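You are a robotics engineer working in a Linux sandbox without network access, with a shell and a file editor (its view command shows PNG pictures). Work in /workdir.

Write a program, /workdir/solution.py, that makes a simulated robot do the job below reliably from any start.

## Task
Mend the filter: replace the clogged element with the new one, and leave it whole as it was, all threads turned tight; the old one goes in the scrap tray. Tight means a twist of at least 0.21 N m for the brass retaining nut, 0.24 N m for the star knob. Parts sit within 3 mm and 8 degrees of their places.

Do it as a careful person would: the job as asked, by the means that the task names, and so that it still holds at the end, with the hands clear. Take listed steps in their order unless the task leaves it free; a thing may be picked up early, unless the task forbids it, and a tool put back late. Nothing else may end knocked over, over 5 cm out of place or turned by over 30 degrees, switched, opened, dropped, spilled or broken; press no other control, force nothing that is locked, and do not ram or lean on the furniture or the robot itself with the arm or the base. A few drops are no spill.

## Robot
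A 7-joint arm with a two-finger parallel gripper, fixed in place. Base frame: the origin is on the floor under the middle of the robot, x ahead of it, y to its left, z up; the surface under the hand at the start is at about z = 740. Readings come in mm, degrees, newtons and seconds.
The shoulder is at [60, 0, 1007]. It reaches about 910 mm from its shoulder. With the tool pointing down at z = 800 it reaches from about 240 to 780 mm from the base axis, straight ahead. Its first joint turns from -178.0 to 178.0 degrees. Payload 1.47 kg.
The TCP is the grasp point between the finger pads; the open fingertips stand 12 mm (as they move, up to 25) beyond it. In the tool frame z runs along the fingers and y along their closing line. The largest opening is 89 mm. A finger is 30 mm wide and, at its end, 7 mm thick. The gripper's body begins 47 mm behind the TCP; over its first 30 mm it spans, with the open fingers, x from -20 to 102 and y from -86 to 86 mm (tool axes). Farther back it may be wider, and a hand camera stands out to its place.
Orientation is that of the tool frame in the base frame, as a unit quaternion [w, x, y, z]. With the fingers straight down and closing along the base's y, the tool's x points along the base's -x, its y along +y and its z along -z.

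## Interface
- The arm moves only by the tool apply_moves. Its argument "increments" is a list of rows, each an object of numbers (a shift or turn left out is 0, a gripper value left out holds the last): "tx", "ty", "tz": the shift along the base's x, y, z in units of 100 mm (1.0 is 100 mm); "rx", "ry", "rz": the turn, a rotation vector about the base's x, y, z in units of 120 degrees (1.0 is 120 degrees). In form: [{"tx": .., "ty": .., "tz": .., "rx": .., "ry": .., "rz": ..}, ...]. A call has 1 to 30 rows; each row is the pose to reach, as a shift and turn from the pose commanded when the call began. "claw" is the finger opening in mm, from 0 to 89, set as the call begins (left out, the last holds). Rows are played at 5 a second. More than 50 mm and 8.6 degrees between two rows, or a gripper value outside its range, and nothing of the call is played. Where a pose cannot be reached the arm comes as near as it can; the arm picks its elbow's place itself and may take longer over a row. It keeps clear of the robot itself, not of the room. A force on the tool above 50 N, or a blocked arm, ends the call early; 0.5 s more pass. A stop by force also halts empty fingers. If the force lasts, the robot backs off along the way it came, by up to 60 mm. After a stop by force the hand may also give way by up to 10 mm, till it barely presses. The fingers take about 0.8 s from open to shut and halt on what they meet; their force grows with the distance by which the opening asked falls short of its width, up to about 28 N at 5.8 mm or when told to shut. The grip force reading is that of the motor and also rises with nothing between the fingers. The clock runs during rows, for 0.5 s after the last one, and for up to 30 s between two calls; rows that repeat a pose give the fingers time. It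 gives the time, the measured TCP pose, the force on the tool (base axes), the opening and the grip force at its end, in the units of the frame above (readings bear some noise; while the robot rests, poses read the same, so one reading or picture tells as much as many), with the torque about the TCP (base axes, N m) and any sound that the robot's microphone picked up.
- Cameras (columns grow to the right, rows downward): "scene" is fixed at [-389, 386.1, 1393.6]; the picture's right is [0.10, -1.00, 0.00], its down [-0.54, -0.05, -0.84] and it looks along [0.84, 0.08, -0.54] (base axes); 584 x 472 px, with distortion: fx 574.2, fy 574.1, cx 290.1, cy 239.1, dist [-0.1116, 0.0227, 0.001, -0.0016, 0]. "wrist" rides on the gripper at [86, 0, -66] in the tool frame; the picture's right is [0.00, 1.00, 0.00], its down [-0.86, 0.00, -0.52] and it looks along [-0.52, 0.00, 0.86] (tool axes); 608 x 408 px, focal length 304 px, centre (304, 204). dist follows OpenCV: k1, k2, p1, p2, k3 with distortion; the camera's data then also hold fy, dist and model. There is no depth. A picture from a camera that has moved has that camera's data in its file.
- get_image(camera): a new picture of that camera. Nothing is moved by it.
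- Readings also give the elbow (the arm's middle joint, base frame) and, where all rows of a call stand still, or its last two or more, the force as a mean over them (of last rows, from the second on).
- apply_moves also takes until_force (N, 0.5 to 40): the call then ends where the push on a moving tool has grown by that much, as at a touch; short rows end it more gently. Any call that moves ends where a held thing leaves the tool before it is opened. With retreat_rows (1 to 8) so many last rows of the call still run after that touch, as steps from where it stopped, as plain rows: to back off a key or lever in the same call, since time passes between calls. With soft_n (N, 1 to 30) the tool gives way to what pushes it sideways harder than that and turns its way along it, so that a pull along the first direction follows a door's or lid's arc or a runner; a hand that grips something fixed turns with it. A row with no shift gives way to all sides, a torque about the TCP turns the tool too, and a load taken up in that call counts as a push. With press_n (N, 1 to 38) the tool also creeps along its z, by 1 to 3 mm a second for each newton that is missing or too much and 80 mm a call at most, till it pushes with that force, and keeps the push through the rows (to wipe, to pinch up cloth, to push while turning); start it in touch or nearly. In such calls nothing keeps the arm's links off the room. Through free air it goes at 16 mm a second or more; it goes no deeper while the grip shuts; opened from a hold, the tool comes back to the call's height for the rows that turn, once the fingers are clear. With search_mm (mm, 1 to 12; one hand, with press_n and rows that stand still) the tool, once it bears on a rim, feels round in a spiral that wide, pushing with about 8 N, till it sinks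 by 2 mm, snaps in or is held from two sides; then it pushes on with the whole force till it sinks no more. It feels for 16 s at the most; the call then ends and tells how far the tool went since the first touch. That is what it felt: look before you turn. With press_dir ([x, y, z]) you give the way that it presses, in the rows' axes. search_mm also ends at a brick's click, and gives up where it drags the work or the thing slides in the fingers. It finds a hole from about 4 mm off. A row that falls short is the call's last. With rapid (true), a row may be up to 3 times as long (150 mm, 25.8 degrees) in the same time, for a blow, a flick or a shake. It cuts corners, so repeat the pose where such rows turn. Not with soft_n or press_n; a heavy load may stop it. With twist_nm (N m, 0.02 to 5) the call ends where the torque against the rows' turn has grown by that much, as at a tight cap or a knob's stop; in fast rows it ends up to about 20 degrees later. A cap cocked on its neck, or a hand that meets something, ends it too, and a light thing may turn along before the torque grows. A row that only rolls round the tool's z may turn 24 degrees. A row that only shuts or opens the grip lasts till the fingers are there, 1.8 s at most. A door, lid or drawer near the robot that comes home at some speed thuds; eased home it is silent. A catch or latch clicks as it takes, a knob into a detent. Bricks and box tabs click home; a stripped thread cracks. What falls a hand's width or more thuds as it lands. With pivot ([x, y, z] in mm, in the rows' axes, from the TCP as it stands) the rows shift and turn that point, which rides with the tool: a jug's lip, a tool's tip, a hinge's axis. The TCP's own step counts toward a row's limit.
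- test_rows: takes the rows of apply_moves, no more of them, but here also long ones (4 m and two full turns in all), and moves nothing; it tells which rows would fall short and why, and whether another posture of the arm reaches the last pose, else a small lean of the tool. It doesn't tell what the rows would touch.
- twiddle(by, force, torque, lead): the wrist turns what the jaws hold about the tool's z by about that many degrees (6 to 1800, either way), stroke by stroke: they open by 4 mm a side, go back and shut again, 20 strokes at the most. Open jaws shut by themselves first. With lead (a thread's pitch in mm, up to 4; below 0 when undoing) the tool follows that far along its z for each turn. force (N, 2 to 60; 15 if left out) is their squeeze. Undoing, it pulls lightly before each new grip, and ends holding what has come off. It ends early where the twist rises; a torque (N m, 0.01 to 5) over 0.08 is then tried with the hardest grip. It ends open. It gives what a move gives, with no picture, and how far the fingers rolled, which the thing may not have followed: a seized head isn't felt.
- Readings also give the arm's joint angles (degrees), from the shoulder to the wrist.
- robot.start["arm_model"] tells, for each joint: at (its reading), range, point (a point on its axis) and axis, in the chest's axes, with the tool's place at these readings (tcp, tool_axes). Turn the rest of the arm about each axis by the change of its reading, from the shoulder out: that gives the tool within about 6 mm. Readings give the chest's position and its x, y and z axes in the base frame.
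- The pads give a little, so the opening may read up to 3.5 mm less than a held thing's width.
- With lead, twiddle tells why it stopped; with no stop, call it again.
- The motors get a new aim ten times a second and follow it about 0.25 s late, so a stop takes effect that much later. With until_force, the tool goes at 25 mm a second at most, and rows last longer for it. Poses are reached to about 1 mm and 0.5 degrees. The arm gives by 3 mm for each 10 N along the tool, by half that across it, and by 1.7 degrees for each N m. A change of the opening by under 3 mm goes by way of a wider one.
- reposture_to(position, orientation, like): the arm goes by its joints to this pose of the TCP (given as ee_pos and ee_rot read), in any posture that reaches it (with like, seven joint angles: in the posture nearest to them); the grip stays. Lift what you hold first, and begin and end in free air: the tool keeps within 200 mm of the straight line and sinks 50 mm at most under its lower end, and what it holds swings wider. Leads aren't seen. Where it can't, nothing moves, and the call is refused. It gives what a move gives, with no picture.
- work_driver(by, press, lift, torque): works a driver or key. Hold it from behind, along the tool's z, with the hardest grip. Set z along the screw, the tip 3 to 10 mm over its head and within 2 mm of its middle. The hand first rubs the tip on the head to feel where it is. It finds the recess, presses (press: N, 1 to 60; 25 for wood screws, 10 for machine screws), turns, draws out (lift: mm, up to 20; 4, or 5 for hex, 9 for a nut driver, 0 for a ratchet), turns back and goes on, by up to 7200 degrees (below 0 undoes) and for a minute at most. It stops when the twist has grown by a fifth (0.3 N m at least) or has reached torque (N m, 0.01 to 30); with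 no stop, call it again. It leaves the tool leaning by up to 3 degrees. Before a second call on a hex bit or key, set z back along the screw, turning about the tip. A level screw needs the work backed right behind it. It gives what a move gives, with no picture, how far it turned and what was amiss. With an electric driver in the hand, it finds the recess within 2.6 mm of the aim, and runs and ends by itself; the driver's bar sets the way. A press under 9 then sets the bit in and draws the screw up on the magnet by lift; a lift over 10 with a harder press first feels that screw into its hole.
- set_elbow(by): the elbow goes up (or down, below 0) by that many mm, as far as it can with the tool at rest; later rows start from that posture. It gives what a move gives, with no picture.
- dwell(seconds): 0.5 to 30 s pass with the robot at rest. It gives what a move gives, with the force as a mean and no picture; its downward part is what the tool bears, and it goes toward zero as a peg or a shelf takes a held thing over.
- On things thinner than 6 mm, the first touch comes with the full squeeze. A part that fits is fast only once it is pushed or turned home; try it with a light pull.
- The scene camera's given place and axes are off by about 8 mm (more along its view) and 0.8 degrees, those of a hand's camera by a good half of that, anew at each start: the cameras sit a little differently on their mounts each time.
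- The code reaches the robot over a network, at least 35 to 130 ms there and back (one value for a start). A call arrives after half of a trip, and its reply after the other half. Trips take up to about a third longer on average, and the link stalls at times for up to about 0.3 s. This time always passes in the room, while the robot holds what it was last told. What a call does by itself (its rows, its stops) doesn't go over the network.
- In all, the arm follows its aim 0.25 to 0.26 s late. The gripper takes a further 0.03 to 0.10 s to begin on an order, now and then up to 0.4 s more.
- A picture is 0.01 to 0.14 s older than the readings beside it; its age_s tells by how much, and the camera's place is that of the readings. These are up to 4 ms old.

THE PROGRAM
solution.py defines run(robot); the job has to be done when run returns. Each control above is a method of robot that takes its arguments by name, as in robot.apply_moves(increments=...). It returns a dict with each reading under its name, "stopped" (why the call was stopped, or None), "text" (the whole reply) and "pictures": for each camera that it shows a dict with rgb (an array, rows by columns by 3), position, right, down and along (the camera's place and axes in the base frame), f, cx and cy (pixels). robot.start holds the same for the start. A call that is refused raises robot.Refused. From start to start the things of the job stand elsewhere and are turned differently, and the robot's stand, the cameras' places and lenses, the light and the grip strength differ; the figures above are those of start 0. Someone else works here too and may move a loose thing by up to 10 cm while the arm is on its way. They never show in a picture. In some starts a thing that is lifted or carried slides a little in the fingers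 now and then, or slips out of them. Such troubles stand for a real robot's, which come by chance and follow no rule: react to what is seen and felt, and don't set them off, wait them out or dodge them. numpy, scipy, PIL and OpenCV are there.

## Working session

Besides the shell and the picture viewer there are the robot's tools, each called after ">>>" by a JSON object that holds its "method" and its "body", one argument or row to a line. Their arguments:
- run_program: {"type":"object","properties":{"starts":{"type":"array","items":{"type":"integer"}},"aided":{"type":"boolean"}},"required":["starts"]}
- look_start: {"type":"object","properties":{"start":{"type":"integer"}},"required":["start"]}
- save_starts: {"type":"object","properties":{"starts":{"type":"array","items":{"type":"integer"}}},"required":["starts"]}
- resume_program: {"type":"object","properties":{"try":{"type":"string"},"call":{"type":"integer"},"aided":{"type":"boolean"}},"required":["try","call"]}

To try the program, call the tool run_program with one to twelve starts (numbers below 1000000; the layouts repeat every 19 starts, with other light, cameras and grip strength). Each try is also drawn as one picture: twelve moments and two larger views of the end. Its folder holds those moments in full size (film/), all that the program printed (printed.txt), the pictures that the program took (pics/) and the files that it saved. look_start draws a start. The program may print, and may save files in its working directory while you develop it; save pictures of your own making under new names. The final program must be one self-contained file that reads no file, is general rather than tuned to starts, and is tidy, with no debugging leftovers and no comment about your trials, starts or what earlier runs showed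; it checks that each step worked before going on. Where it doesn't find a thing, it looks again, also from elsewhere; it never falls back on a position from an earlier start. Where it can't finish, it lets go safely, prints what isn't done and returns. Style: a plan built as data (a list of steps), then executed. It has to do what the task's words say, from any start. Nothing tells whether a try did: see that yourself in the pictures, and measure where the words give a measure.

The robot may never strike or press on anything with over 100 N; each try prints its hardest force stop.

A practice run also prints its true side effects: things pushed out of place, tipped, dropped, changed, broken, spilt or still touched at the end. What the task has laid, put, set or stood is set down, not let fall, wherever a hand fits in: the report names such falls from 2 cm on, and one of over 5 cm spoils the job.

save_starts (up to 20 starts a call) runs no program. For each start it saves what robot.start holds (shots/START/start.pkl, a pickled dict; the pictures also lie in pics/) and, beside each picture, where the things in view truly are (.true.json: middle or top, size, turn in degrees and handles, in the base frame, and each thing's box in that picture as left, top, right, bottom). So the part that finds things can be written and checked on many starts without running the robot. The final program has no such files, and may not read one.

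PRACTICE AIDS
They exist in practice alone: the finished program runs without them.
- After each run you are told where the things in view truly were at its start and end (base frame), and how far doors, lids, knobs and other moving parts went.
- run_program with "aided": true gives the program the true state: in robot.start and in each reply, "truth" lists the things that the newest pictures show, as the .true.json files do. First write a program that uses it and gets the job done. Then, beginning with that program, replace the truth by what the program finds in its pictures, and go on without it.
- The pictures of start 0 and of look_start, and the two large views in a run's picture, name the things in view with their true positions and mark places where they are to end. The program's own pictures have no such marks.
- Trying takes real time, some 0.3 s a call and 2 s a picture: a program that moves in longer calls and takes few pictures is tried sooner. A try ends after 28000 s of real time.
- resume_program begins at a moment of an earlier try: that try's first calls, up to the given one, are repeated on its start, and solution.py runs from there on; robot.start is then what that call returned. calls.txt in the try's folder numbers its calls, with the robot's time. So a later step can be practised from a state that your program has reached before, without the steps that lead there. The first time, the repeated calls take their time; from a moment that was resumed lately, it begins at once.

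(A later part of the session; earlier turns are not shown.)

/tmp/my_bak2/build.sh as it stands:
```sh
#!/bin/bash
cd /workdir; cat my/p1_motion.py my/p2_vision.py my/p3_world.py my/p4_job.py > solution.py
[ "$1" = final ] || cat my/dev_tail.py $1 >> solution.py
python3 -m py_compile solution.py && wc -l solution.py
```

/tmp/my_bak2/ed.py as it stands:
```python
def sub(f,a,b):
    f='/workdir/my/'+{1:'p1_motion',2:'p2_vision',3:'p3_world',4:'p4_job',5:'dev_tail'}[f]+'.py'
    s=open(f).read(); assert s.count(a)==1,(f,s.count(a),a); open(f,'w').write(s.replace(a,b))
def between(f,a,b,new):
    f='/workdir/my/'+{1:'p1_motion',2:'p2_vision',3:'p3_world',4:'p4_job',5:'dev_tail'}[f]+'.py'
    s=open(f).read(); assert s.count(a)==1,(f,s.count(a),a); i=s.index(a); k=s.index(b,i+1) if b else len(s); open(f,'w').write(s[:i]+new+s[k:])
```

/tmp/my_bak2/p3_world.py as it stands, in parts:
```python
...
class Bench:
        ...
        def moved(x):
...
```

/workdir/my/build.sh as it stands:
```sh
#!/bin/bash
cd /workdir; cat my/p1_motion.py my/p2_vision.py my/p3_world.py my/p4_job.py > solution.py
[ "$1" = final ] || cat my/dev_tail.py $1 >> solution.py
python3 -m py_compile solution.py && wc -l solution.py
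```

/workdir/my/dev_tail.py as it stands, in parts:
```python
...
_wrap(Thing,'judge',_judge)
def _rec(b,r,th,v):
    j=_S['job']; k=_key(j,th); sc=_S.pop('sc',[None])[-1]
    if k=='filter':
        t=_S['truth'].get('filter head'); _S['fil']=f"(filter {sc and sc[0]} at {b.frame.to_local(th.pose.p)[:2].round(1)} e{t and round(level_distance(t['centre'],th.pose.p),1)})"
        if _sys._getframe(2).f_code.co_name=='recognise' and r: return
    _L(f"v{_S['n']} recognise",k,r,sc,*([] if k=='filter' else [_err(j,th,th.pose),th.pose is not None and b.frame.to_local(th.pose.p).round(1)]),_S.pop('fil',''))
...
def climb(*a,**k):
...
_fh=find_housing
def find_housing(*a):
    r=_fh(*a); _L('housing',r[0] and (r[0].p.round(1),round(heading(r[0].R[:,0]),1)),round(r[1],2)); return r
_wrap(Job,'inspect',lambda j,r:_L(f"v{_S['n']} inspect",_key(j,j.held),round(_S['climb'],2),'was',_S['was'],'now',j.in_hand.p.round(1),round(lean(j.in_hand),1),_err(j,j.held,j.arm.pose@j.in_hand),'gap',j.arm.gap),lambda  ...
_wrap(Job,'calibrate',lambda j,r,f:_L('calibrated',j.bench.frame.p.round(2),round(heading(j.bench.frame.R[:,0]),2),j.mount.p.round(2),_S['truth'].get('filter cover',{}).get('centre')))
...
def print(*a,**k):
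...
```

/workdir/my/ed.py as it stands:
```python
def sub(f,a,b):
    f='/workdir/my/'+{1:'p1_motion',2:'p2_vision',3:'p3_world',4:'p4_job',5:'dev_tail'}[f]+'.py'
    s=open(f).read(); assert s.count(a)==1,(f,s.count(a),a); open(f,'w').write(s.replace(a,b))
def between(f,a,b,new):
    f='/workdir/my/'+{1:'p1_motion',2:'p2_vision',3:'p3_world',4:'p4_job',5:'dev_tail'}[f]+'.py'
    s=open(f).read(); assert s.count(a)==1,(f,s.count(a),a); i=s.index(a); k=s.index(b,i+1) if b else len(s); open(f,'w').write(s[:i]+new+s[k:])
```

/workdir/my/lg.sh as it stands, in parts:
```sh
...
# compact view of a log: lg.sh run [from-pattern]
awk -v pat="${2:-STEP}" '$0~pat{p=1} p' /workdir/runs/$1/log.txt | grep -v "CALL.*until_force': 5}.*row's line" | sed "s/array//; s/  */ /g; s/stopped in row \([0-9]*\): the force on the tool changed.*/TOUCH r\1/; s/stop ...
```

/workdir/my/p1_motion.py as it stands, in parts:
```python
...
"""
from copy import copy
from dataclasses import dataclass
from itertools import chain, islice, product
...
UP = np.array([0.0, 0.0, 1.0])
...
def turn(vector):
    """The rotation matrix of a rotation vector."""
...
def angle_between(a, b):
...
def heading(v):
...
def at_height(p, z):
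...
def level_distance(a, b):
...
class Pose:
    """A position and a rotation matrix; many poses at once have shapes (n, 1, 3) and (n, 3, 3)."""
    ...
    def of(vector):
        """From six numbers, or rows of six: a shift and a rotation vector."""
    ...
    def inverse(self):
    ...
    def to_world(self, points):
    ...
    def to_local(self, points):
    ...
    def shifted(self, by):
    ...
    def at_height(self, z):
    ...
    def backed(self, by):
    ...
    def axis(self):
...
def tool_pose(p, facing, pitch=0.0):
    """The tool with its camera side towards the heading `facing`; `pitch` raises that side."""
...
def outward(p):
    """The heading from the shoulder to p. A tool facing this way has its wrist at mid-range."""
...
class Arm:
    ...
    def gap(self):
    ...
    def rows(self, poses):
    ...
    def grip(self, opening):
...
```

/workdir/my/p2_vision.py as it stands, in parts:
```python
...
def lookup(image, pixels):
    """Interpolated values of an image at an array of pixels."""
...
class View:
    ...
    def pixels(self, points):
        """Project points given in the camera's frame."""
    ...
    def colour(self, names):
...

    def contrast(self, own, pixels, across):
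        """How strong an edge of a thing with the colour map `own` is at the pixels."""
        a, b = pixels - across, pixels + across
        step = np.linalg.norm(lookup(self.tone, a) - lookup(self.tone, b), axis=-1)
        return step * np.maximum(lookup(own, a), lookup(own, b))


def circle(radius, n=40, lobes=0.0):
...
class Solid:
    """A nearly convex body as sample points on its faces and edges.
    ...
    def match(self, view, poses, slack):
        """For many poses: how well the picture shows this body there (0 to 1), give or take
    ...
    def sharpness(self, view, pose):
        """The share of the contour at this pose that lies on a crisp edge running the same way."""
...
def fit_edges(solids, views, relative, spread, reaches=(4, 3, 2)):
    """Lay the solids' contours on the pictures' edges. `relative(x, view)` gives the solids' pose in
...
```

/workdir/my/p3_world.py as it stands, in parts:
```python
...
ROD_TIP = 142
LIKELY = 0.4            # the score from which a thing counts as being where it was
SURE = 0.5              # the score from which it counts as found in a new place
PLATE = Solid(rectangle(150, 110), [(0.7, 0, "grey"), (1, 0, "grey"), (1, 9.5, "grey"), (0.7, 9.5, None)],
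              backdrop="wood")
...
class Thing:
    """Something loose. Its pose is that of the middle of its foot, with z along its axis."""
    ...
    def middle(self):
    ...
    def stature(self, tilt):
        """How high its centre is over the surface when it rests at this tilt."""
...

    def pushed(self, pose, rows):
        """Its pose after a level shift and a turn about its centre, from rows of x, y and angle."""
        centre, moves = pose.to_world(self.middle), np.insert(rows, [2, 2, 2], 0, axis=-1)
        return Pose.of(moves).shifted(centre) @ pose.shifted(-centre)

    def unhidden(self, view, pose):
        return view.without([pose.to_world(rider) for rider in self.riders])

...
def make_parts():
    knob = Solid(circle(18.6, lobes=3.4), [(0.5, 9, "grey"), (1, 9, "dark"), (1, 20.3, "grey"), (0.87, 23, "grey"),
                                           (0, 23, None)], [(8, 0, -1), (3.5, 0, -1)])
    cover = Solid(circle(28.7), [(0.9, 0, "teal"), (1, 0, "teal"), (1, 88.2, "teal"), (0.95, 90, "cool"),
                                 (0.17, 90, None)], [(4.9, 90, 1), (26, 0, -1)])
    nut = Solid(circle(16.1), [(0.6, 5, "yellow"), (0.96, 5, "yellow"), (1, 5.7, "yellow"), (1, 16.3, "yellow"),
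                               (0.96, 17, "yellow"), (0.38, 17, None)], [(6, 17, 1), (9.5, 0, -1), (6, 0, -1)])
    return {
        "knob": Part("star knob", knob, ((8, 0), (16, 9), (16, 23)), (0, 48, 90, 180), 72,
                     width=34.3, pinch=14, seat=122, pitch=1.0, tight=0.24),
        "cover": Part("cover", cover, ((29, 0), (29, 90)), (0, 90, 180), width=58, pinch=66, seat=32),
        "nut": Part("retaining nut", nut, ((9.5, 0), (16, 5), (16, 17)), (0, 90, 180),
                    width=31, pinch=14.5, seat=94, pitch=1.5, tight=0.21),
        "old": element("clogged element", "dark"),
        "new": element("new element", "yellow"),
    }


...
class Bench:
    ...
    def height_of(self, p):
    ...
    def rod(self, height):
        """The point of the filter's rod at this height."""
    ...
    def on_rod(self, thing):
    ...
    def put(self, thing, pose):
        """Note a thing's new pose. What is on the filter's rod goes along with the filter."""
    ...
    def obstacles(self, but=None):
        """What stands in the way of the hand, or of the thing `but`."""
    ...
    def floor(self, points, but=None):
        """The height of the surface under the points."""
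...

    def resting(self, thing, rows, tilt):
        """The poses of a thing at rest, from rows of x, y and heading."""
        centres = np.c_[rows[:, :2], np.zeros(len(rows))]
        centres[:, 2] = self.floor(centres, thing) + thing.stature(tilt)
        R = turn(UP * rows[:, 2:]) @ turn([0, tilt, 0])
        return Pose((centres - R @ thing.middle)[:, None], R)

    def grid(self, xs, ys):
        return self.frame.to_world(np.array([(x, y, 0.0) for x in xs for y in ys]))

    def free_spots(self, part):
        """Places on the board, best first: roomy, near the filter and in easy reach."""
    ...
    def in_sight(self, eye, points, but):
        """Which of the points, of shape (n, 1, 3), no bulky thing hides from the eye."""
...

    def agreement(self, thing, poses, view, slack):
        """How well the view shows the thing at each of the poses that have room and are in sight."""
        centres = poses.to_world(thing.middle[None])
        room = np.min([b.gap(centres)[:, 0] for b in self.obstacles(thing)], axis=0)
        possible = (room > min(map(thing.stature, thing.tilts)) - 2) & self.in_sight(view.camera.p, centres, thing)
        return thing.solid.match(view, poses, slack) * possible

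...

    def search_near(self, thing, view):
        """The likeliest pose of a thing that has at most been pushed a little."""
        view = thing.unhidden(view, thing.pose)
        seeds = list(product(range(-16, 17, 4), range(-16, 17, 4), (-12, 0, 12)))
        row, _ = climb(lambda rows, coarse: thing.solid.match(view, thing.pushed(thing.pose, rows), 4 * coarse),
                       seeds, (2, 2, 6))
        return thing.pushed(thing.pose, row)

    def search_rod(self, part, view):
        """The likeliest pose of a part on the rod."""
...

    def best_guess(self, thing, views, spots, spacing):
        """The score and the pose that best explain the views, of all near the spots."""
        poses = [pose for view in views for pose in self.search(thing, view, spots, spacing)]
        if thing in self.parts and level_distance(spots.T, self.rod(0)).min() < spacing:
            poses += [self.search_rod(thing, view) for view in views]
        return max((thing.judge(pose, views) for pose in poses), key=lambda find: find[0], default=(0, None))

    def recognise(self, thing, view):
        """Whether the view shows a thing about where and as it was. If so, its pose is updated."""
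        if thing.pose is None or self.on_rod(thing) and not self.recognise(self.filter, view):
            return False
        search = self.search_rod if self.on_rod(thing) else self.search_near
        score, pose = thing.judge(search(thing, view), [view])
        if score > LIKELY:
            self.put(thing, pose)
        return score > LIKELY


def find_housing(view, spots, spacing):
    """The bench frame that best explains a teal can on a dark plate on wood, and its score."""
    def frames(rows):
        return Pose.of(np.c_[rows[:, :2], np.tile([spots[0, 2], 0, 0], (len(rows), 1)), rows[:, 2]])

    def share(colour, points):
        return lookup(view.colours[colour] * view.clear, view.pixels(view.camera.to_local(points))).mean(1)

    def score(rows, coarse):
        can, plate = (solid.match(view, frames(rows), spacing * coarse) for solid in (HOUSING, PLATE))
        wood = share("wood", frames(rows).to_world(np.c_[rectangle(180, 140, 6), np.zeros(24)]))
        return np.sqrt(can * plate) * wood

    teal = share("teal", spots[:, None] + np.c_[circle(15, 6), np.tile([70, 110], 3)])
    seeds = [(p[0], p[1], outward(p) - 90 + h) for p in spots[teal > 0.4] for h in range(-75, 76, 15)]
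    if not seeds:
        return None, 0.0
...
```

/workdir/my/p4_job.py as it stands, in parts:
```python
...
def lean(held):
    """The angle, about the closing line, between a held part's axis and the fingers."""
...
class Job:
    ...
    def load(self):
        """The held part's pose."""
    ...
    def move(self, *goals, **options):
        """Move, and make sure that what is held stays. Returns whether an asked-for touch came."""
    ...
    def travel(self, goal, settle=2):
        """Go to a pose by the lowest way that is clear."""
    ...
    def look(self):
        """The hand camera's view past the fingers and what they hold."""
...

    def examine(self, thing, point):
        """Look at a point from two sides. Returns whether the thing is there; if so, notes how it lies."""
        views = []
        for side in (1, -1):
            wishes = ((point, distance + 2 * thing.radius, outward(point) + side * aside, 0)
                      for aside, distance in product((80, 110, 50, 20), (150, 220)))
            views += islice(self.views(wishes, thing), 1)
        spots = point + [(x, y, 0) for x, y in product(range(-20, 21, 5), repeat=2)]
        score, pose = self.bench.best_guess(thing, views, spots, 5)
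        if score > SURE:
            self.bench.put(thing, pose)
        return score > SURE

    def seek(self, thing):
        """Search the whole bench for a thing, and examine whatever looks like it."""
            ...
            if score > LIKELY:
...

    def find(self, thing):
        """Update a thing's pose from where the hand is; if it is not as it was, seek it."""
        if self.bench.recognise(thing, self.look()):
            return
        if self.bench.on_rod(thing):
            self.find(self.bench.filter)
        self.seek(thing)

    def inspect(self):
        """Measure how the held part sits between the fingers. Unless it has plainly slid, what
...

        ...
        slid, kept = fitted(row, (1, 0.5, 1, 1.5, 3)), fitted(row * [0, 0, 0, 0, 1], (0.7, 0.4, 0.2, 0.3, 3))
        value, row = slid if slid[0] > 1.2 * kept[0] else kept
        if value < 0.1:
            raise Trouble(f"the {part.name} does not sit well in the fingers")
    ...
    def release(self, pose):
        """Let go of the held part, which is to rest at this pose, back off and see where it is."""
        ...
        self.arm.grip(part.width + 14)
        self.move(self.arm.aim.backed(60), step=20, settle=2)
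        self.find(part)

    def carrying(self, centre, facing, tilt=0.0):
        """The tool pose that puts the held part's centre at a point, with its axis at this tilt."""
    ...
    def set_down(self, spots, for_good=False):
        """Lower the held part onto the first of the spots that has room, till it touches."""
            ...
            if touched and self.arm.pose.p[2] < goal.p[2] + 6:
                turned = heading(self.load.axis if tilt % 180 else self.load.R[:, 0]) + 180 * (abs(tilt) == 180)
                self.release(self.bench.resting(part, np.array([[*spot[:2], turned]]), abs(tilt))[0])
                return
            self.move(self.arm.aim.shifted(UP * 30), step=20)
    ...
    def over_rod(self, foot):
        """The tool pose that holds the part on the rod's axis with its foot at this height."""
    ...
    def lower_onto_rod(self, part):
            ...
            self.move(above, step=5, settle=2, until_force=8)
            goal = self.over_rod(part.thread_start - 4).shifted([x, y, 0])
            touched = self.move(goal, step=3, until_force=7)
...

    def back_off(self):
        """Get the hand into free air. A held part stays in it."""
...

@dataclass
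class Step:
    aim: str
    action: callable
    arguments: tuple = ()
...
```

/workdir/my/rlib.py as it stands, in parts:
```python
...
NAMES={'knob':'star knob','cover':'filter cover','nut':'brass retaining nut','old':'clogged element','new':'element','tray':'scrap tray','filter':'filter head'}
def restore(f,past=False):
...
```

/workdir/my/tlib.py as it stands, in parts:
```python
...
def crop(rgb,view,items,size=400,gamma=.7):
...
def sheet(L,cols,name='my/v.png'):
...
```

View /workdir/my/v.png

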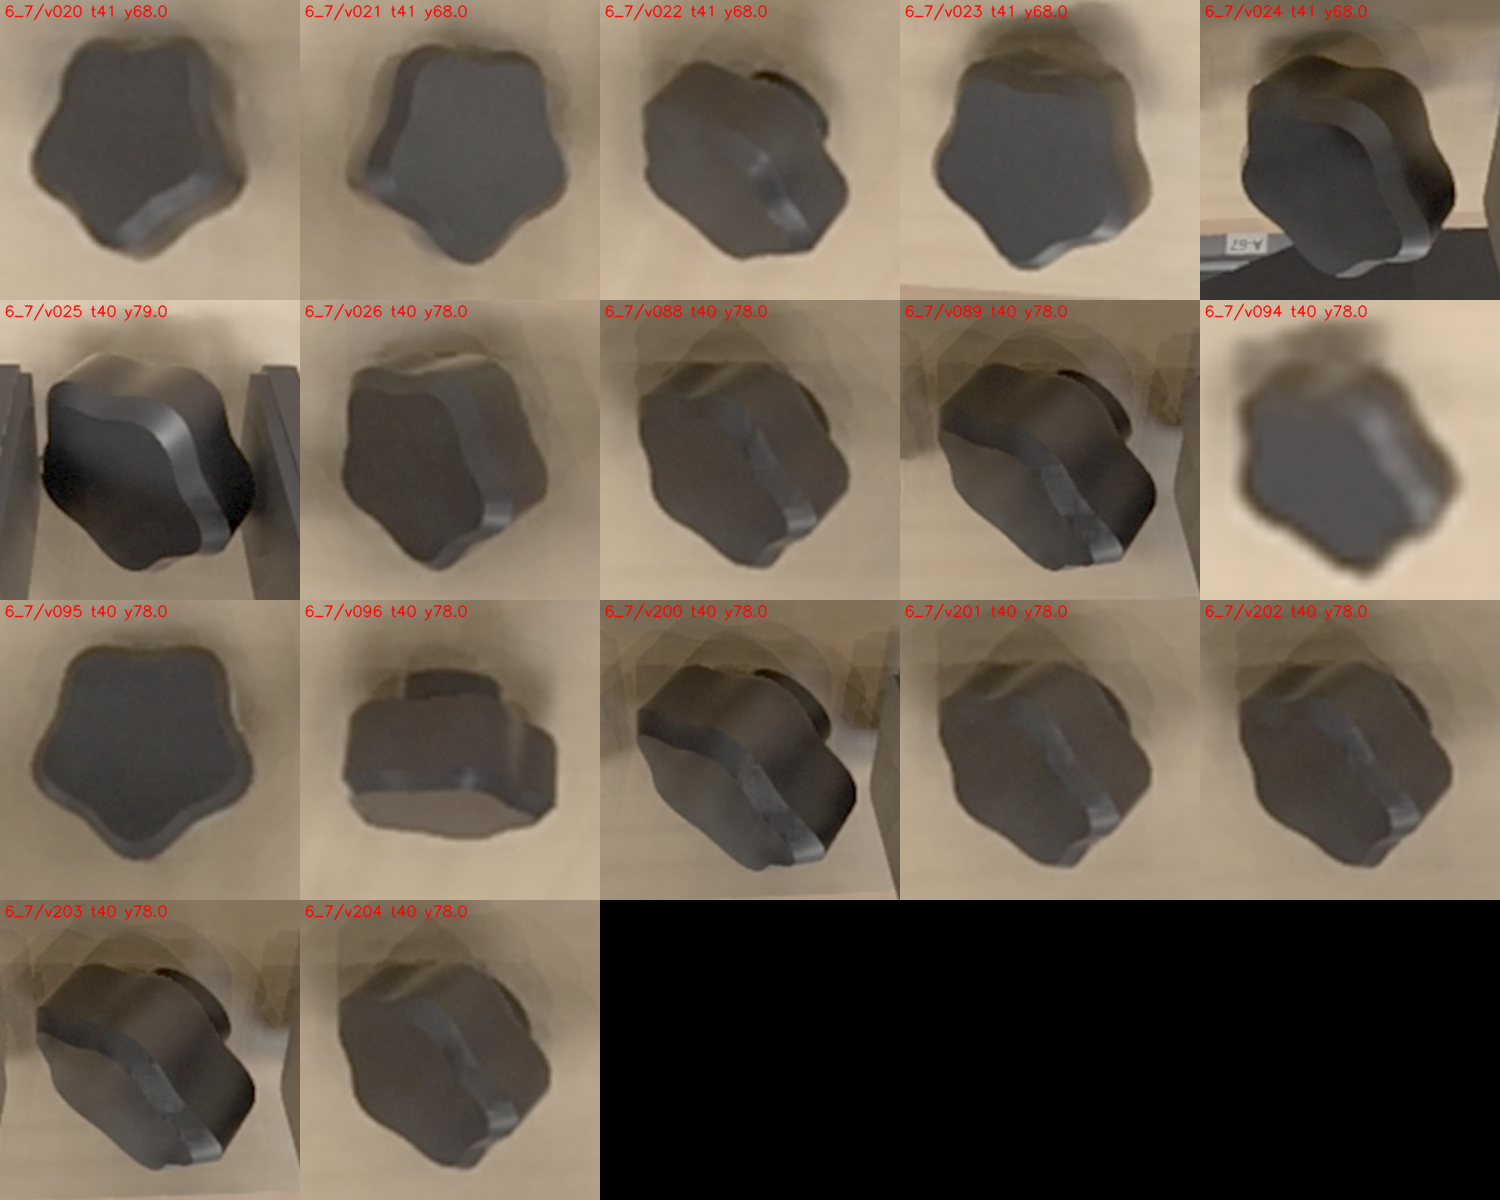

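```bash
cd /workdir; cat > my/t16.py <<'EOF'
exec(open('my/rlib.py').read())
ids=[88,89,95,96,200,201,203,26]; R=[restore(f'runs/016_start7/v{i:03d}.pkl') for i in ids]; V=[r[1] for r in R]; j=R[0][0]; k=j.parts['knob']
def mk(z0=9,rh=8,r=18.6,lob=3.4,zc=20.3,sc=.87):
    return Solid(circle(r, lobes=lob), [(0.5, z0, "grey"), (1, z0, "dark"), (1, zc, "grey"), (sc, 23, "grey"),(0, 23, None)], [(rh, 0, -1), (3.5, 0, -1)])
def P(rows):
    Rm=turn(UP*rows[:,3:4])@turn(rows[:,4:5]*[0,1,0])@turn(UP*rows[:,5:6]); return Pose((rows[:,:3]-Rm@k.middle)[:,None],Rm)
S=mk()
seeds=[(334,407,772,h,40,s) for h in range(0,360,10) for s in range(0,72,9)]
row,val=climb(lambda r,c:np.mean([S.match(v,P(r),2*c) for v in V],0),seeds,(1,1,1,5,4,6),rounds=8)
print(row,val)
def fit(S):
    x,sh=fit_edges([S],V,lambda x,v:v.camera.inverse()@P((row+x)[None])[0],(2,2,2,5,5,5))
    q=P((row+x)[None])[0]; return np.mean([S.sharpness(v,q) for v in V]),row+x,q
for kw in [{},dict(z0=8),dict(z0=7),dict(z0=10),dict(rh=9),dict(rh=8.5),dict(r=19),dict(r=18.2),dict(lob=3),dict(lob=4),dict(zc=21),dict(sc=.9),dict(sc=.84)]:
    s,r,q=fit(mk(**kw)); print(kw,round(s,3),r)
s,r,q=fit(S); sheet([crop(x[2]['rgb'],x[1],[(S,q)],360,.55) for x in R],4)
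EOF
python3 my/t16.py
```

```text
[334.03 406.68 772.13 149.83  40.29  56.77] 0.6103972779391327
{} 0.745 [334.12 406.84 772.28 148.41  38.88  59.45]
{'z0': 8} 0.703 [333.82 406.85 772.35 150.31  40.71  58.86]
{'z0': 7} 0.55 [333.83 406.88 772.41 150.71  41.31  59.5 ]
{'z0': 10} 0.69 [334.4  406.81 772.09 146.01  36.87  60.81]
{'rh': 9} 0.745 [334.12 406.84 772.28 148.41  38.88  59.45]
{'rh': 8.5} 0.745 [334.12 406.84 772.28 148.41  38.88  59.45]
{'r': 19} 0.71 [334.06 406.74 772.14 148.95  39.71  59.71]
{'r': 18.2} 0.652 [334.3  406.94 772.54 147.91  37.94  58.98]
{'lob': 3} 0.762 [334.13 406.84 772.31 148.86  39.45  59.69]
{'lob': 4} 0.709 [334.22 406.85 772.42 148.34  38.07  58.5 ]
{'zc': 21} 0.749 [334.07 406.77 772.14 148.07  38.83  59.32]
{'sc': 0.9} 0.73 [334.1  406.69 772.   148.6   39.18  59.47]
{'sc': 0.84} 0.722 [333.97 406.88 772.24 147.89  38.21  59.72]
```

View /workdir/my/v.png

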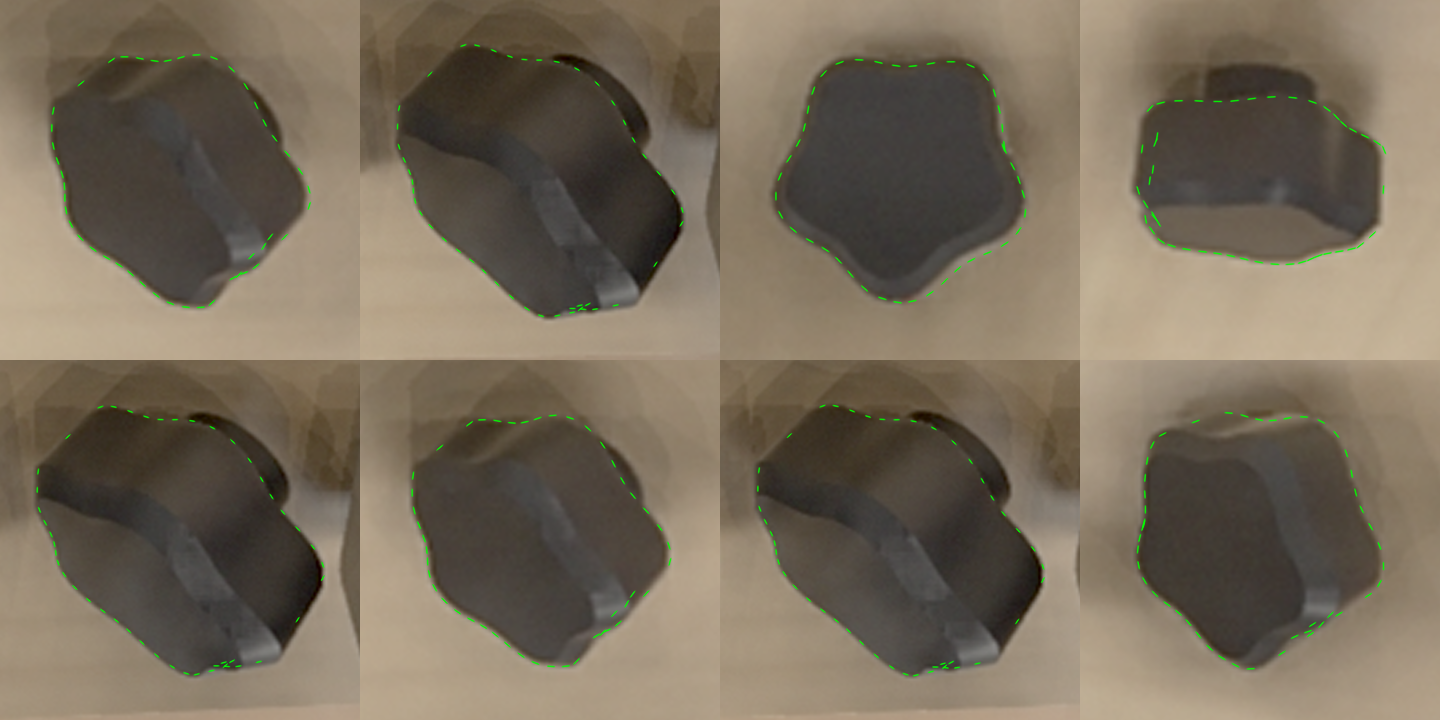

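```bash
cd /workdir; grep -n "until_force': 7" runs/016_start7/log.txt | head -2 | cut -c1-600; for r in 016_start2 016_start14; do echo "## $r"; sed -n '/put the new/,$p' runs/$r/log.txt | grep -E "inspect|until_force': (7|8|12)|PRINT|guess|False \(" | sed "s/was .* now//; s/CALL apply_moves//; s/stopped in row//; s/ T -\?[0-9.]* gap [0-9.]*//; s/: the force on the tool changed by//; s/; the commanded.*//" | cut -c1-170; done
```

```text
131:[289 t490]   CALL apply_moves {'until_force': 7} [276.2, 558.6, 859.6] F [-0.3, -4.0, -0.6] T 0.02 gap 39.2 | stopped in row 3: the force on the tool changed by as much as was asked; the commanded pose now lies on the row's line, as far along as the tool got | joints allow a turn about the tool's z of: [260.0, -140.0] stopped in row 3: the force on the tool changed by as much as was asked; the commanded pose now lies on the row's line, as far along as the tool got
142:[308 t516]   CALL apply_moves {'until_force': 7} [275.4, 559.5, 895.2] F [0.0, 0.2, 0.3] T 0.01 gap 31.6 | stopped in row 16: the force on the tool changed by as much as was asked; the commanded pose now lies on the row's line, as far along as the tool got | joints allow a turn about the tool's z of: [250.0, -140.0] stopped in row 16: the force on the tool changed by as much as was asked; the commanded pose now lies on the row's line, as far along as the tool got
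## 016_start2
[235 t418] v38 inspect new 0.72  [ 6.  -0.1 59. ] 26.4 err [-0.7 -0.9  1.3] tilt 13.4/160 gap 38.3
[250 t440] v42 inspect new 0.88  [-2.   0.2 62.8] -0.2 err [-0.1 -0.2 -0. ] tilt 0.6/179 gap 38.5
[255 t449]    {'until_force': 7} [309.8, 382.6, 858.6] F [-0.6, -0.9, 0.9] |  8 as much as  lies on the row's line, as far along as the tool got
[256 t452] v44 inspect new 0.84  [-2.   0.2 63. ] -0.4 err [ 0.1 -0.6 -0.4] tilt 0.3/180 gap 38.5
[270 t476] v49 inspect nut 0.96  [-0.5 -0.  29.9] -0.0 err [ 0.  -0.3 -0.2] tilt 0.4/0 gap 31.2
[275 t483] v51 inspect nut 0.81  [-0.4 -0.  29.8] -0.0 err [0.  0.  0.3] tilt 0.1/0 gap 31.2
[279 t486]    {'until_force': 7} [310.8, 381.4, 890.7] F [-0.7, -0.4, 0.0] |  3 as much as  lies on the row's line, as far along as the tool got
[280 t487] v53 inspect nut 0.79  [-0.3 -0.  29.8] -0.1 err [0.1 0.2 0.4] tilt 0.3/0 gap 31.2
[367 t642] v61 inspect cover 0.85  [ 0.5  0.1 80.3] 0.3 err [ 0.3 -0.5  0.3] tilt 0.4/0 gap 57.4
[372 t651]    {'until_force': 7} [310.3, 380.1, 870.4] F [0.3, -1.3, 0.1] |  10 as much as  lies on the row's line, as far along as the tool got
[373 t654] v63 inspect cover 0.69  [ 1.   0.  80.2] 0.6 err [0.1 0.6 0.2] tilt 0.4/0 gap 57.4
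[387 t676] v68 inspect knob 0.97  [-0.5  0.  27.5] -0.1 err [ 0.2 -0.6  0.3] tilt 0.1/1 gap 34.6
[391 t679]    {'until_force': 7} [310.6, 381.2, 913.2] F [0.6, -0.1, 0.0] |  8 as much as  lies on the row's line, as far along as the tool got
[392 t681] v70 inspect knob 0.94  [-0.1 -0.  27.4] -0.2 err [-0.4  0.   0.3] tilt 0.4/0 gap 34.6
[480 t828] PRINT The filter has its new element and both threads are tight.
[480 t828] PRINT t 827.8 calls 480 pics 79
## 016_start14
[235 t412] v38 inspect new 0.89  [-11.2   0.   51.2] -15.6 err [-0.3 -0.7  0.3] tilt 0.2/0 gap 39.3
[250 t435] v42 inspect new 0.88  [-4.1 -0.  65.3] -1.4 err [ 2.1 -2.3 -2.2] tilt 1.3/0 gap 38.8
[254 t438]    {'until_force': 7} [203.5, 559.0, 929.0] F [-0.6, -1.4, 1.4] |  17 as much as  lies on the row's line, as far along as the tool got
[255 t442] v44 inspect new 0.92  [-3.8  0.  65.2] -1.2 err [ 2.3 -1.7 -2.3] tilt 0.1/1 gap 38.8
[259 t444]    {'until_force': 7} [203.7, 559.6, 929.1] F [-0.1, -0.4, 0.2] |  4 as much as  lies on the row's line, as far along as the tool got
[260 t446] v46 inspect new 0.92  [-1.9  0.1 64.4] -0.0 err [ 0.7 -0.1 -1.4] tilt 1.0/1 gap 38.8
[265 t454] v48 inspect new 0.89  [-1.7  0.1 64.3] 0.1 err [ 0.5 -0.7 -1.2] tilt 0.3/0 gap 38.8
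[270 t458] v50 inspect new 0.88  [-1.7  0.2 64.3] 0.1 err [ 1.4 -0.8 -1.1] tilt 0.2/0 gap 38.8
[275 t462] v52 inspect new 0.88  [-1.6  0.1 64.2] 0.1 err [ 0.9 -0.8 -1.1] tilt 0.2/0 gap 38.8
[280 t466] v54 inspect new 0.89  [-1.6  0.1 64.2] -0.0 err [ 0.7 -0.1 -1.2] tilt 0.1/0 gap 38.8
[285 t470] v56 inspect new 0.87  [-1.5  0.1 64.1] -0.1 err [ 1.1 -0.  -1. ] tilt 0.1/0 gap 38.8
[290 t475] v58 inspect new 0.89  [-1.6  0.1 64.1] -0.2 err [ 1.  -0.4 -1.2] tilt 0.2/0 gap 38.8
[295 t479] v60 inspect new 0.87  [-1.4  0.1 64. ] -0.1 err [ 0.8  0.3 -0.8] tilt 0.1/0 gap 38.8
[299 t482]    {'until_force': 7} [204.6, 559.3, 859.1] F [-1.9, -3.8, 0.5] |  3 as much as  lies on the row's line, as far along as the tool got
[300 t483] v62 inspect new 0.88  [-1.4  0.1 64. ] -0.1 err [ 0.6 -0.6 -0.9] tilt 0.3/0 gap 38.8
[314 t505] v67 inspect nut 0.96  [ 0.1  0.1 28.7] 0.3 err [0.7 0.  0.1] tilt 0.2/0 gap 31.2
[318 t508]    {'until_force': 7} [204.6, 558.1, 890.0] F [0.6, -0.3, -0.2] |  17 as much as  lies on the row's line, as far along as the tool got
[319 t512] v69 inspect nut 0.77  [ 0.6  0.1 28.7] 0.2 err [-0.7  0.6  0.8] tilt 0.1/0 gap 31.2
[412 t665] v77 inspect cover 0.86  [-0.3 -0.2 80.3] 0.3 err [-0.2  0.5  0.2] tilt 0.4/0 gap 57.1
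[418 t677] v79 inspect cover 0.77  [-0.2 -0.1 80.4] 0.3 err [0.  0.4 0.2] tilt 0.2/0 gap 57.1
[423 t681] v81 inspect cover 0.76  [-0.2  0.  80.4] 0.4 err [0.4 0.6 0.3] tilt 0.1/0 gap 57.1
[427 t683]    {'until_force': 7} [205.0, 558.4, 872.5] F [-3.2, -0.1, -1.7] |  4 as much as  lies on the row's line, as far along as the tool got
[428 t685] v83 inspect cover 0.77  [-0.3  0.  80.3] 0.4 err [ 0.6 -0.   0.2] tilt 0.3/0 gap 57.1
[442 t706] v88 inspect knob 0.96  [-0.1  0.  28.9] -0.1 err [ 0.5 -0.7 -0.6] tilt 0.3/2 gap 34.4
[446 t709]    {'until_force': 7} [204.9, 557.7, 914.9] F [-0.1, 1.4, 1.1] |  8 as much as  lies on the row's line, as far along as the tool got
[447 t712] v90 inspect knob 0.94  [ 0.1 -0.  28.9] -0.2 err [-0.3 -0.2  0.5] tilt 0.4/0 gap 33.9
[533 t854] PRINT The filter has its new element and both threads are tight.
[533 t854] PRINT t 853.9 calls 533 pics 99
```

```bash
cd /workdir; grep -h -E "v(3[6-9]|4[0-2]) " runs/016_start14/log.txt | sed 's/array//; s/  */ /g' | cut -c1-200;  grep -h -E "v(3[3-9]|4[0-2]) " runs/016_start2/log.txt | sed 's/array//; s/  */ /g'| cut -c1-200; cat > my/t17.py <<'EOF'
exec(open('my/rlib.py').read())
L=[]
for f in sys.argv[1:]:
    j,v,d=restore('runs/'+f+'.pkl'); j.picture=lambda:v; was=j.in_hand; p=j.held; t=d['truth'][NAMES[d['held']]]
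    j.inspect(); P=v.tool@was; T=P.shifted(t['centre']-P.to_world(p.middle))
    L.append(crop(d['rgb'],v,[(p.solid,v.tool@j.in_hand),(p.solid,P)],600,.6)); print(was.p,j.in_hand.p,lean(was),lean(j.in_hand),v.tool.to_local(T.p))
sheet(L,len(L))
EOF
python3 my/t17.py 016_start14/v042 016_start2/v038 016_start7/v048
```

```text
[228 t402] v36 recognise new True (0.75, 0) err [ 0.2 -0. 0.4] tilt 0.0/0 [-89.2 144.4 0. ] 
[231 t407] v37 recognise new True (0.75, 0) err [ 0.3 -0.2 0.4] tilt 0.0/0 [-89. 144.3 0. ] 
[235 t412] v38 inspect new 0.89 was (([-10.7, -0. , 51.1]), -15.2) now [-11.2 0. 51.2] -15.6 err [-0.3 -0.7 0.3] tilt 0.2/0 gap 39.3
[240 t419] v39 recognise new True (0.77, 0) err [-0.4 0.2 0.4] tilt 0.0/0 [ 50.1 108.1 0. ] 
[243 t422] v40 recognise new True (0.79, 0) err [-0.2 0.3 0.4] tilt 0.0/0 [ 50.1 108.3 0. ] 
[246 t427] v41 recognise new True (0.67, 0) err [-0.2 0.3 0.4] tilt 0.0/0 [ 50.1 108.3 0. ] 
[250 t435] v42 inspect new 0.88 was (([-0.6, -0.1, 62.7]), -0.0) now [-4.1 -0. 65.3] -1.4 err [ 2.1 -2.3 -2.2] tilt 1.3/0 gap 38.8
[223 t399] v33 recognise old True (0.81, 0) err [-0.4 -0.3 -0. ] tilt 0.0/0 [196.5 91.2 4. ] 
[224 t399] v34 recognise tray True (0.63, 0) err [-0.9 -1.2 -0. ] tilt 0.0/0 [195.4 93. 0. ] 
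[225 t399] v35 recognise old True (0.8, 0) err [-0.4 -0.3 -0. ] tilt 0.0/0 [196.6 91.2 4. ] 
[228 t405] v36 recognise new True (0.74, 90) err [-0.3 -0.2 -0. ] tilt 90.0/90 [-205.9 202.5 2. ] 
[231 t409] v37 recognise new True (0.78, 90) err [ 0.4 -0.1 -0. ] tilt 90.0/90 [-205.6 203.1 2. ] 
[235 t418] v38 inspect new 0.72 was (([26.1, 0.1, 44.1]), 39.9) now [ 6. -0.1 59. ] 26.4 err [-0.7 -0.9 1.3] tilt 13.4/160 gap 38.3
[240 t424] v39 recognise new True (0.78, 0) err [-0.5 -0.8 -0. ] tilt 0.0/180 [-147.8 -70.5 0. ] 
[243 t428] v40 recognise new True (0.79, 0) err [-0.2 0.6 -0. ] tilt 0.0/180 [-148.6 -69.3 0. ] 
[246 t432] v41 recognise new True (0.75, 0) err [-0.2 0.2 -0. ] tilt 0.0/180 [-148.3 -69.7 0. ] 
[250 t440] v42 inspect new 0.88 was (([-1.5, 0.1, 62.8]), 0.1) now [-2. 0.2 62.8] -0.2 err [-0.1 -0.2 -0. ] tilt 0.6/179 gap 38.5
[-0.64 -0.14 62.72] [-4.11 -0.04 65.29] -0.03644003797697157 -1.4349204740030301 [-0.32  0.1  63.1 ]
[26.08  0.14 44.09] [ 6.04 -0.14 59.03] 39.93791417004999 26.415705039334636 [13.16  0.39 55.79]
[-4.35 -0.09 63.09] [-5.95  0.1  64.41] -4.77584485405556 -5.760740676764093 [-4.62 -0.31 63.24]
```

View /workdir/my/v.png

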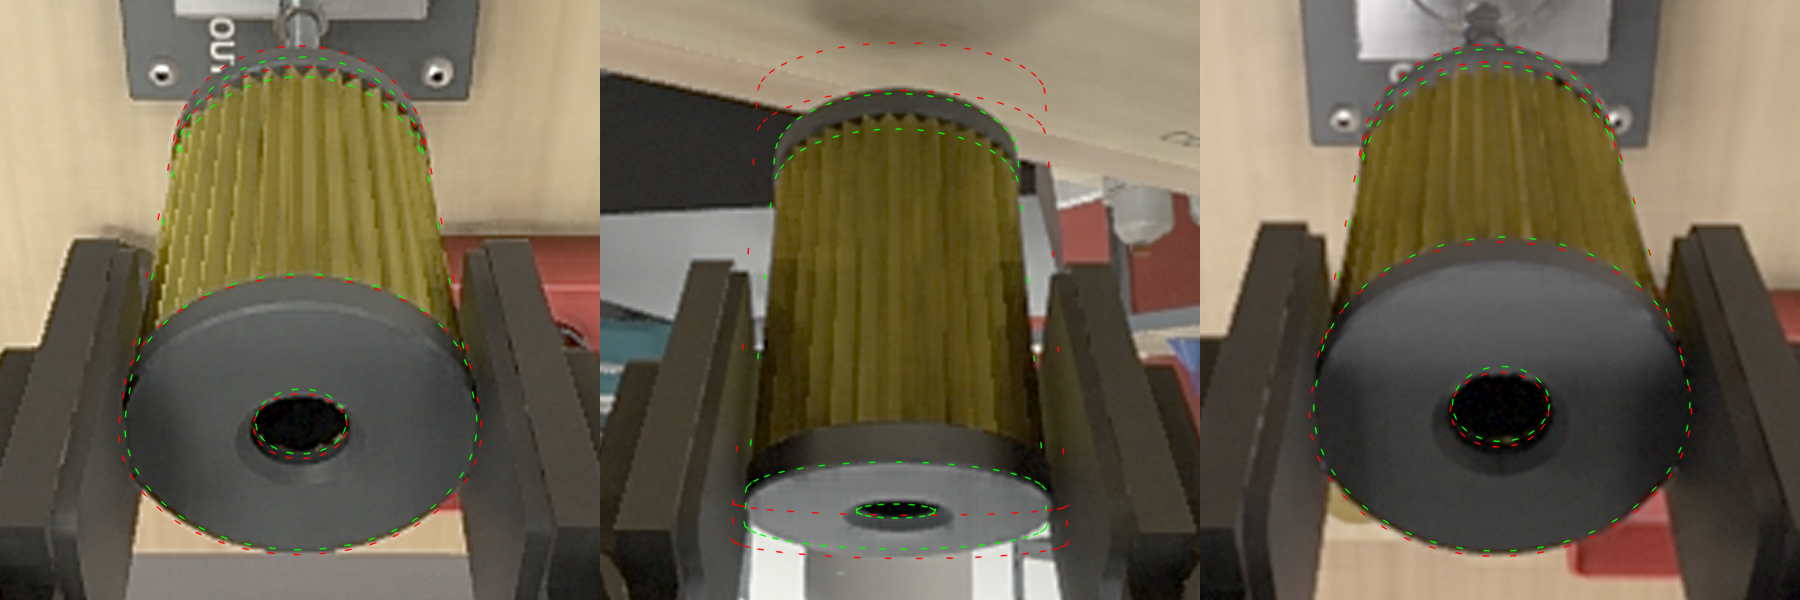

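```bash
cd /workdir; cat > /tmp/e.py <<'EOF'
exec(open('/workdir/my/ed.py').read())
sub(3,'''LIKELY = 0.4            # the score from which a thing counts as being where it was
SURE = 0.5              # the score from which it counts as found in a new place
''','''
# Scores from which a thing counts as seen: where it is known to be, in a new place, and beyond doubt.
LIKELY, FOUND, CERTAIN = 0.4, 0.5, 0.62

''')
between(3,'    def pushed(self','    def unhidden','''    def moved(self, pose, rows):
        """Its pose after a shift and a turn about its centre, from six numbers or rows of six."""
        centre = pose.to_world(self.middle)
        return Pose.of(rows).shifted(centre) @ pose.shifted(-centre)

    def pushed(self, pose, rows):
        """Its pose after a level shift and turn, from x, y and angle or rows of these."""
        return self.moved(pose, np.insert(rows, [2, 2, 2], 0, axis=-1))

''')
sub(3,'''((8, 0), (16, 9), (16, 23)), (0, 48, 90, 180)''','''((8, 0), (17, 9), (17, 23)), (0, 40, 90, 180)''')
sub(3,"circle(18.6, lobes=3.4)","circle(18.6, lobes=3.2)")
between(3,'    def resting(self','    def grid','''    def resting(self, thing, rows, tilt):
        """The poses of a thing at rest, from rows of x, y, heading and the turn about its own axis."""
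        centres = np.c_[rows[:, :2], np.zeros(len(rows))]
        centres[:, 2] = self.floor(centres, thing) + thing.stature(tilt)
        R = Rotation.from_euler("ZYZ", np.insert(rows[:, 2:], 1, tilt, axis=1), degrees=True).as_matrix()
        return Pose((centres - R @ thing.middle)[:, None], R)

''')
between(3,'    def agreement','    def search_near','''    def agreement(self, thing, poses, views, slack):
        """How well the views show the thing at each of the poses that have room and are in sight."""
        centres = poses.to_world(thing.middle[None])
        room = np.min([b.gap(centres)[:, 0] for b in self.obstacles(thing)], axis=0)
        scores = [thing.solid.match(view, poses, slack) * self.in_sight(view.camera.p, centres, thing)
                  for view in views]
        return np.mean(scores, axis=0) * (room > min(map(thing.stature, thing.tilts)) - 2)

    def search(self, thing, views, spots, spacing):
        """The likeliest pose near any of the spots for each way that a thing can rest."""
        for tilt in thing.tilts:
            headings = np.arange(0, 360, 20) if tilt % 180 else [0]
            spins = np.arange(0, thing.period, 18) if thing.period else [0]
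            centres = self.resting(thing, np.c_[spots, np.zeros(len(spots))], tilt).to_world(thing.middle[None])
            around = centres + np.c_[circle(0.6 * thing.radius, 6), np.zeros(6)]
            tint = np.mean([view.share(thing.solid.colours, around) for view in views], axis=0)
            best = [spots[i, :2] for i in np.argsort(-tint)[:6000 // len(headings) // len(spins)] if tint[i] > 0.3]
            seeds = [(*spot, *angles) for spot in best for angles in product(headings, spins)]
            if seeds:
                row, _ = climb(
                    lambda rows, coarse: self.agreement(thing, self.resting(thing, rows, tilt), views, spacing * coarse),
                    seeds, (spacing / 2, spacing / 2, 8 if tilt % 180 else 0, 8 if thing.period else 0), keep=16)
                yield self.resting(thing, row[None], tilt)[0]

    def search_propped(self, thing, pose, views):
        """The likeliest pose near a resting one, should the thing be propped up on something."""
        def poses(rows):
            return thing.moved(pose, np.c_[rows[:, :2], abs(rows[:, 2]), rows[:, 3:]])

        row, _ = climb(lambda rows, coarse: self.agreement(thing, poses(rows), views, 4 * coarse),
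                       np.zeros((16, 6)), (4, 4, 5, 15, 15, 15), rounds=8, keep=16, brood=50)
        return poses(row[None])[0]

''')
sub(3,"range(-16, 17, 4), (-12, 0, 12)))","range(-16, 17, 4), range(-24, 25, 12)))")
between(3,'    def best_guess','\n\ndef find_housing','''    def best_guess(self, thing, views, spots, spacing):
        """The score and the pose that best explain the views, of all near the spots."""
        poses = list(self.search(thing, views, spots, spacing))
        if thing in self.parts and level_distance(spots.T, self.rod(0)).min() < spacing:
            poses += [self.search_rod(thing, view) for view in views]
        finds = [thing.judge(pose, views) for pose in poses]
        if thing in self.parts and len(views) > 1 and all(score < CERTAIN for score, _ in finds):
            propped = [thing.judge(self.search_propped(thing, pose, views), views) for pose in poses]
            finds += [(score - 0.08, pose) for score, pose in propped]
        return max(finds, key=lambda find: find[0], default=(0, None))

    def recognise(self, thing, view, needed=LIKELY):
        """Whether the view shows a thing about where and as it was. If so, its pose is updated."""
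        if thing.pose is None or self.on_rod(thing) and not self.recognise(self.filter, view):
            return False
        search = self.search_rod if self.on_rod(thing) else self.search_near
        score, pose = thing.judge(search(thing, view), [view])
        if score > needed:
            self.put(thing, pose)
        return score > needed
''')
sub(2,'''    def contrast(self, own''','''    def share(self, names, points):
        """For each row of points: the share that is in sight and has one of these colours."""
        return lookup(self.colour(names) * self.clear, self.pixels(self.camera.to_local(points))).mean(-1)

    def contrast(self, own''')
sub(3,'''    def share(colour, points):
        return lookup(view.colours[colour] * view.clear, view.pixels(view.camera.to_local(points))).mean(1)

''','')
sub(3,'wood = share("wood", frames','wood = view.share(["wood"], frames')
sub(3,'teal = share("teal", spots','teal = view.share(["teal"], spots')

between(4,'    def examine(self','    def seek(self','''    def examine(self, thing, point):
        """Look at a point from three sides. Returns whether the thing is there; if so, notes how it lies."""
        views = []
        for asides in ((100, 80, 120, 60), (0, 25, -25), (-100, -80, -120, -60)):
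            wishes = ((point, distance + 2 * thing.radius, outward(point) + aside, 0)
                      for aside, distance in product(asides, (150, 220)))
            views += islice(self.views(wishes, thing), 1)
        spots = point + [(x, y, 0) for x, y in product(range(-20, 21, 5), repeat=2)]
        score, pose = self.bench.best_guess(thing, views, spots, 5) if views else (0, None)
        if score > FOUND:
            self.bench.put(thing, pose)
        return score > FOUND

''')
sub(4,'''    def find(self, thing):
        """Update a thing's pose from where the hand is; if it is not as it was, seek it."""
        if self.bench.recognise(thing, self.look()):
            return
        if self.bench.on_rod(thing):
            self.find(self.bench.filter)
        self.seek(thing)
''','''    def find(self, thing, needed=LIKELY):
        """Update a thing's pose from where the hand is; if it is not as it was, seek it."""
        if thing.pose is not None and self.bench.recognise(thing, self.look(), needed):
            return
        if self.bench.on_rod(thing):
            self.find(self.bench.filter)
        self.seek(thing)
''')
sub(3,"if thing.pose is None or self.on_rod(thing) and not","if self.on_rod(thing) and not")
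sub(4,'''        value, row = slid if slid[0] > 1.2 * kept[0] else kept
''','''        value, row = slid if slid[0] > kept[0] * (1.1 if np.linalg.norm(slid[1][:4]) > 6 else 2) else kept
''')
sub(4,'''        self.move(self.arm.aim.backed(60), step=20, settle=2)
        self.find(part)

    def carrying''','''        self.move(self.arm.aim.backed(60), step=20, settle=2)
        self.find(part, LIKELY if self.bench.on_rod(part) else CERTAIN)

    def carrying''')
sub(4,'''                turned = heading(self.load.axis if tilt % 180 else self.load.R[:, 0]) + 180 * (abs(tilt) == 180)
                self.release(self.bench.resting(part, np.array([[*spot[:2], turned]]), abs(tilt))[0])
''','''                rest = self.carrying(at_height(spot, self.bench.floor(spot) + part.stature(tilt)), facing, tilt)
                self.release(rest @ self.in_hand)
''')
sub(4,"goal = self.over_rod(part.thread_start - 4)","goal = self.over_rod(part.thread_start - 9)")
between(4,'''    def back_off(self):''','''\n\n@dataclass\nclass Step''','''    def put_away(self):
        """Rest the held part on the board: with care if that works, else by touch alone."""
        part = self.held
        rise = max(0, ROD_TIP + 14 - self.bench.height_of(self.load.p))
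        self.move(self.arm.aim.shifted(UP * rise), step=5, until_force=15)
        try:
            self.set_down(self.bench.free_spots(part))
        except Trouble:
            if self.held:
                spot = self.bench.free_spots(part)[0]
                self.travel(tool_pose(spot + UP * (part.height + 50), outward(spot)))
                self.move(self.arm.aim.at_height(spot[2]), step=3, until_force=3)
                self.held = None

    def back_off(self):
        """Get the hand empty and into free air."""
        with suppress(Trouble, self.robot.Refused):
            self.move(settle=3)
            if self.held:
                self.put_away()
        if self.held:
            self.arm.move(self.arm.aim.shifted(-UP * 300), step=4, until_force=3)
            self.held = None
        self.arm.grip(min(89, max(self.arm.gap + 14, 50)))
        self.arm.move(self.arm.aim.backed(30), step=5, until_force=15)

    def give_up(self):
        self.arm.move(self.arm.aim.at_height(max(1000, self.arm.aim.p[2])), step=5, until_force=15)
''')
sub(1,"from copy import copy\n","from contextlib import suppress\nfrom copy import copy\n")
sub(5,"def _rec(b,r,th,v):","def _rec(b,r,th,v,*a):")
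EOF
python3 /tmp/e.py; my/build.sh
cat > my/t18.py <<'EOF'
# multi-view guess on saved views: t18.py key run/vA run/vB ...
exec(open('my/rlib.py').read())
k=sys.argv[1]; R=[restore('runs/'+f+'.pkl',True) for f in sys.argv[2:]]; j=R[0][0]; th=j.things[k]; V=[r[1] for r in R]; t=R[-1][2]['truth'][NAMES[k]]
J=Thing.judge
def judge(s,p,v):
    r=J(s,p,v); print('  ',round(r[0],2),(r[1].to_world(s.middle)-t['centre']).round(1),round(angle_between(r[1].axis,UP)),round(heading(r[1].axis))); return r
Thing.judge=judge
t0=time.time(); pt=np.array(t['centre'])+[3,-4,0]
s,p=j.bench.best_guess(th,V,pt+[(x,y,0) for x,y in product(range(-20,21,5),repeat=2)],5); print(t['tilt'],s,time.time()-t0)
sheet([crop(r[2]['rgb'],r[1],[(th.solid,p)],300,.55) for r in R],len(R))
EOF
python3 my/t18.py knob 016_start7/v095 016_start7/v096; python3 my/t18.py knob 016_start7/v021 016_start7/v022;  python3 my/t18.py knob 016_start7/v020 016_start7/v021 016_start7/v022; python3 my/t18.py nut 015_start2/v018 015_start2/v019 015_start2/v020
```

```text
1588 solution.py
   0.4 [-2.   0.4 -2.2] 0 0
   0.56 [-0.6 -0.6  0.2] 40 140
   0.37 [2.6 0.5 3.3] 90 168
   0.17 [ 0.5 -1.7 -2.2] 180 4
   0.57 [-0.3  0.4  1.6] 62 165
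   0.49 [-0.6  0.3  1.5] 63 166
   0.51 [-0.5  0.9  3.3] 68 166
   0.5 [-3.3  0.9  0.3] 128 -27
40 0.562547986006144 6.56946873664856
   0.5 [ 0.2  2.  -2.2] 0 0
   0.72 [-0.2 -0.   0.2] 40 94
   0.45 [ 1.2 -1.7  3.3] 90 103
   0.24 [ 3.6  0.5 -2.2] 180 3
41 0.7210124467160963 2.71199369430542
   0.54 [-0.2  2.3 -2.2] 0 0
   0.74 [-0.   0.1  0.2] 40 97
   0.41 [ 0.4 -1.5  3.3] 90 105
   0.26 [-0.4  1.2 -2.2] 180 1
41 0.7424699968586009 3.793440580368042
   0.54 [1.1 2.9 0.4] 0 0
   0.39 [4.7 5.2 7.9] 90 25
   0.82 [-0.5 -0.   0.4] 180 0
180 0.816757636837038 1.7746021747589111
```

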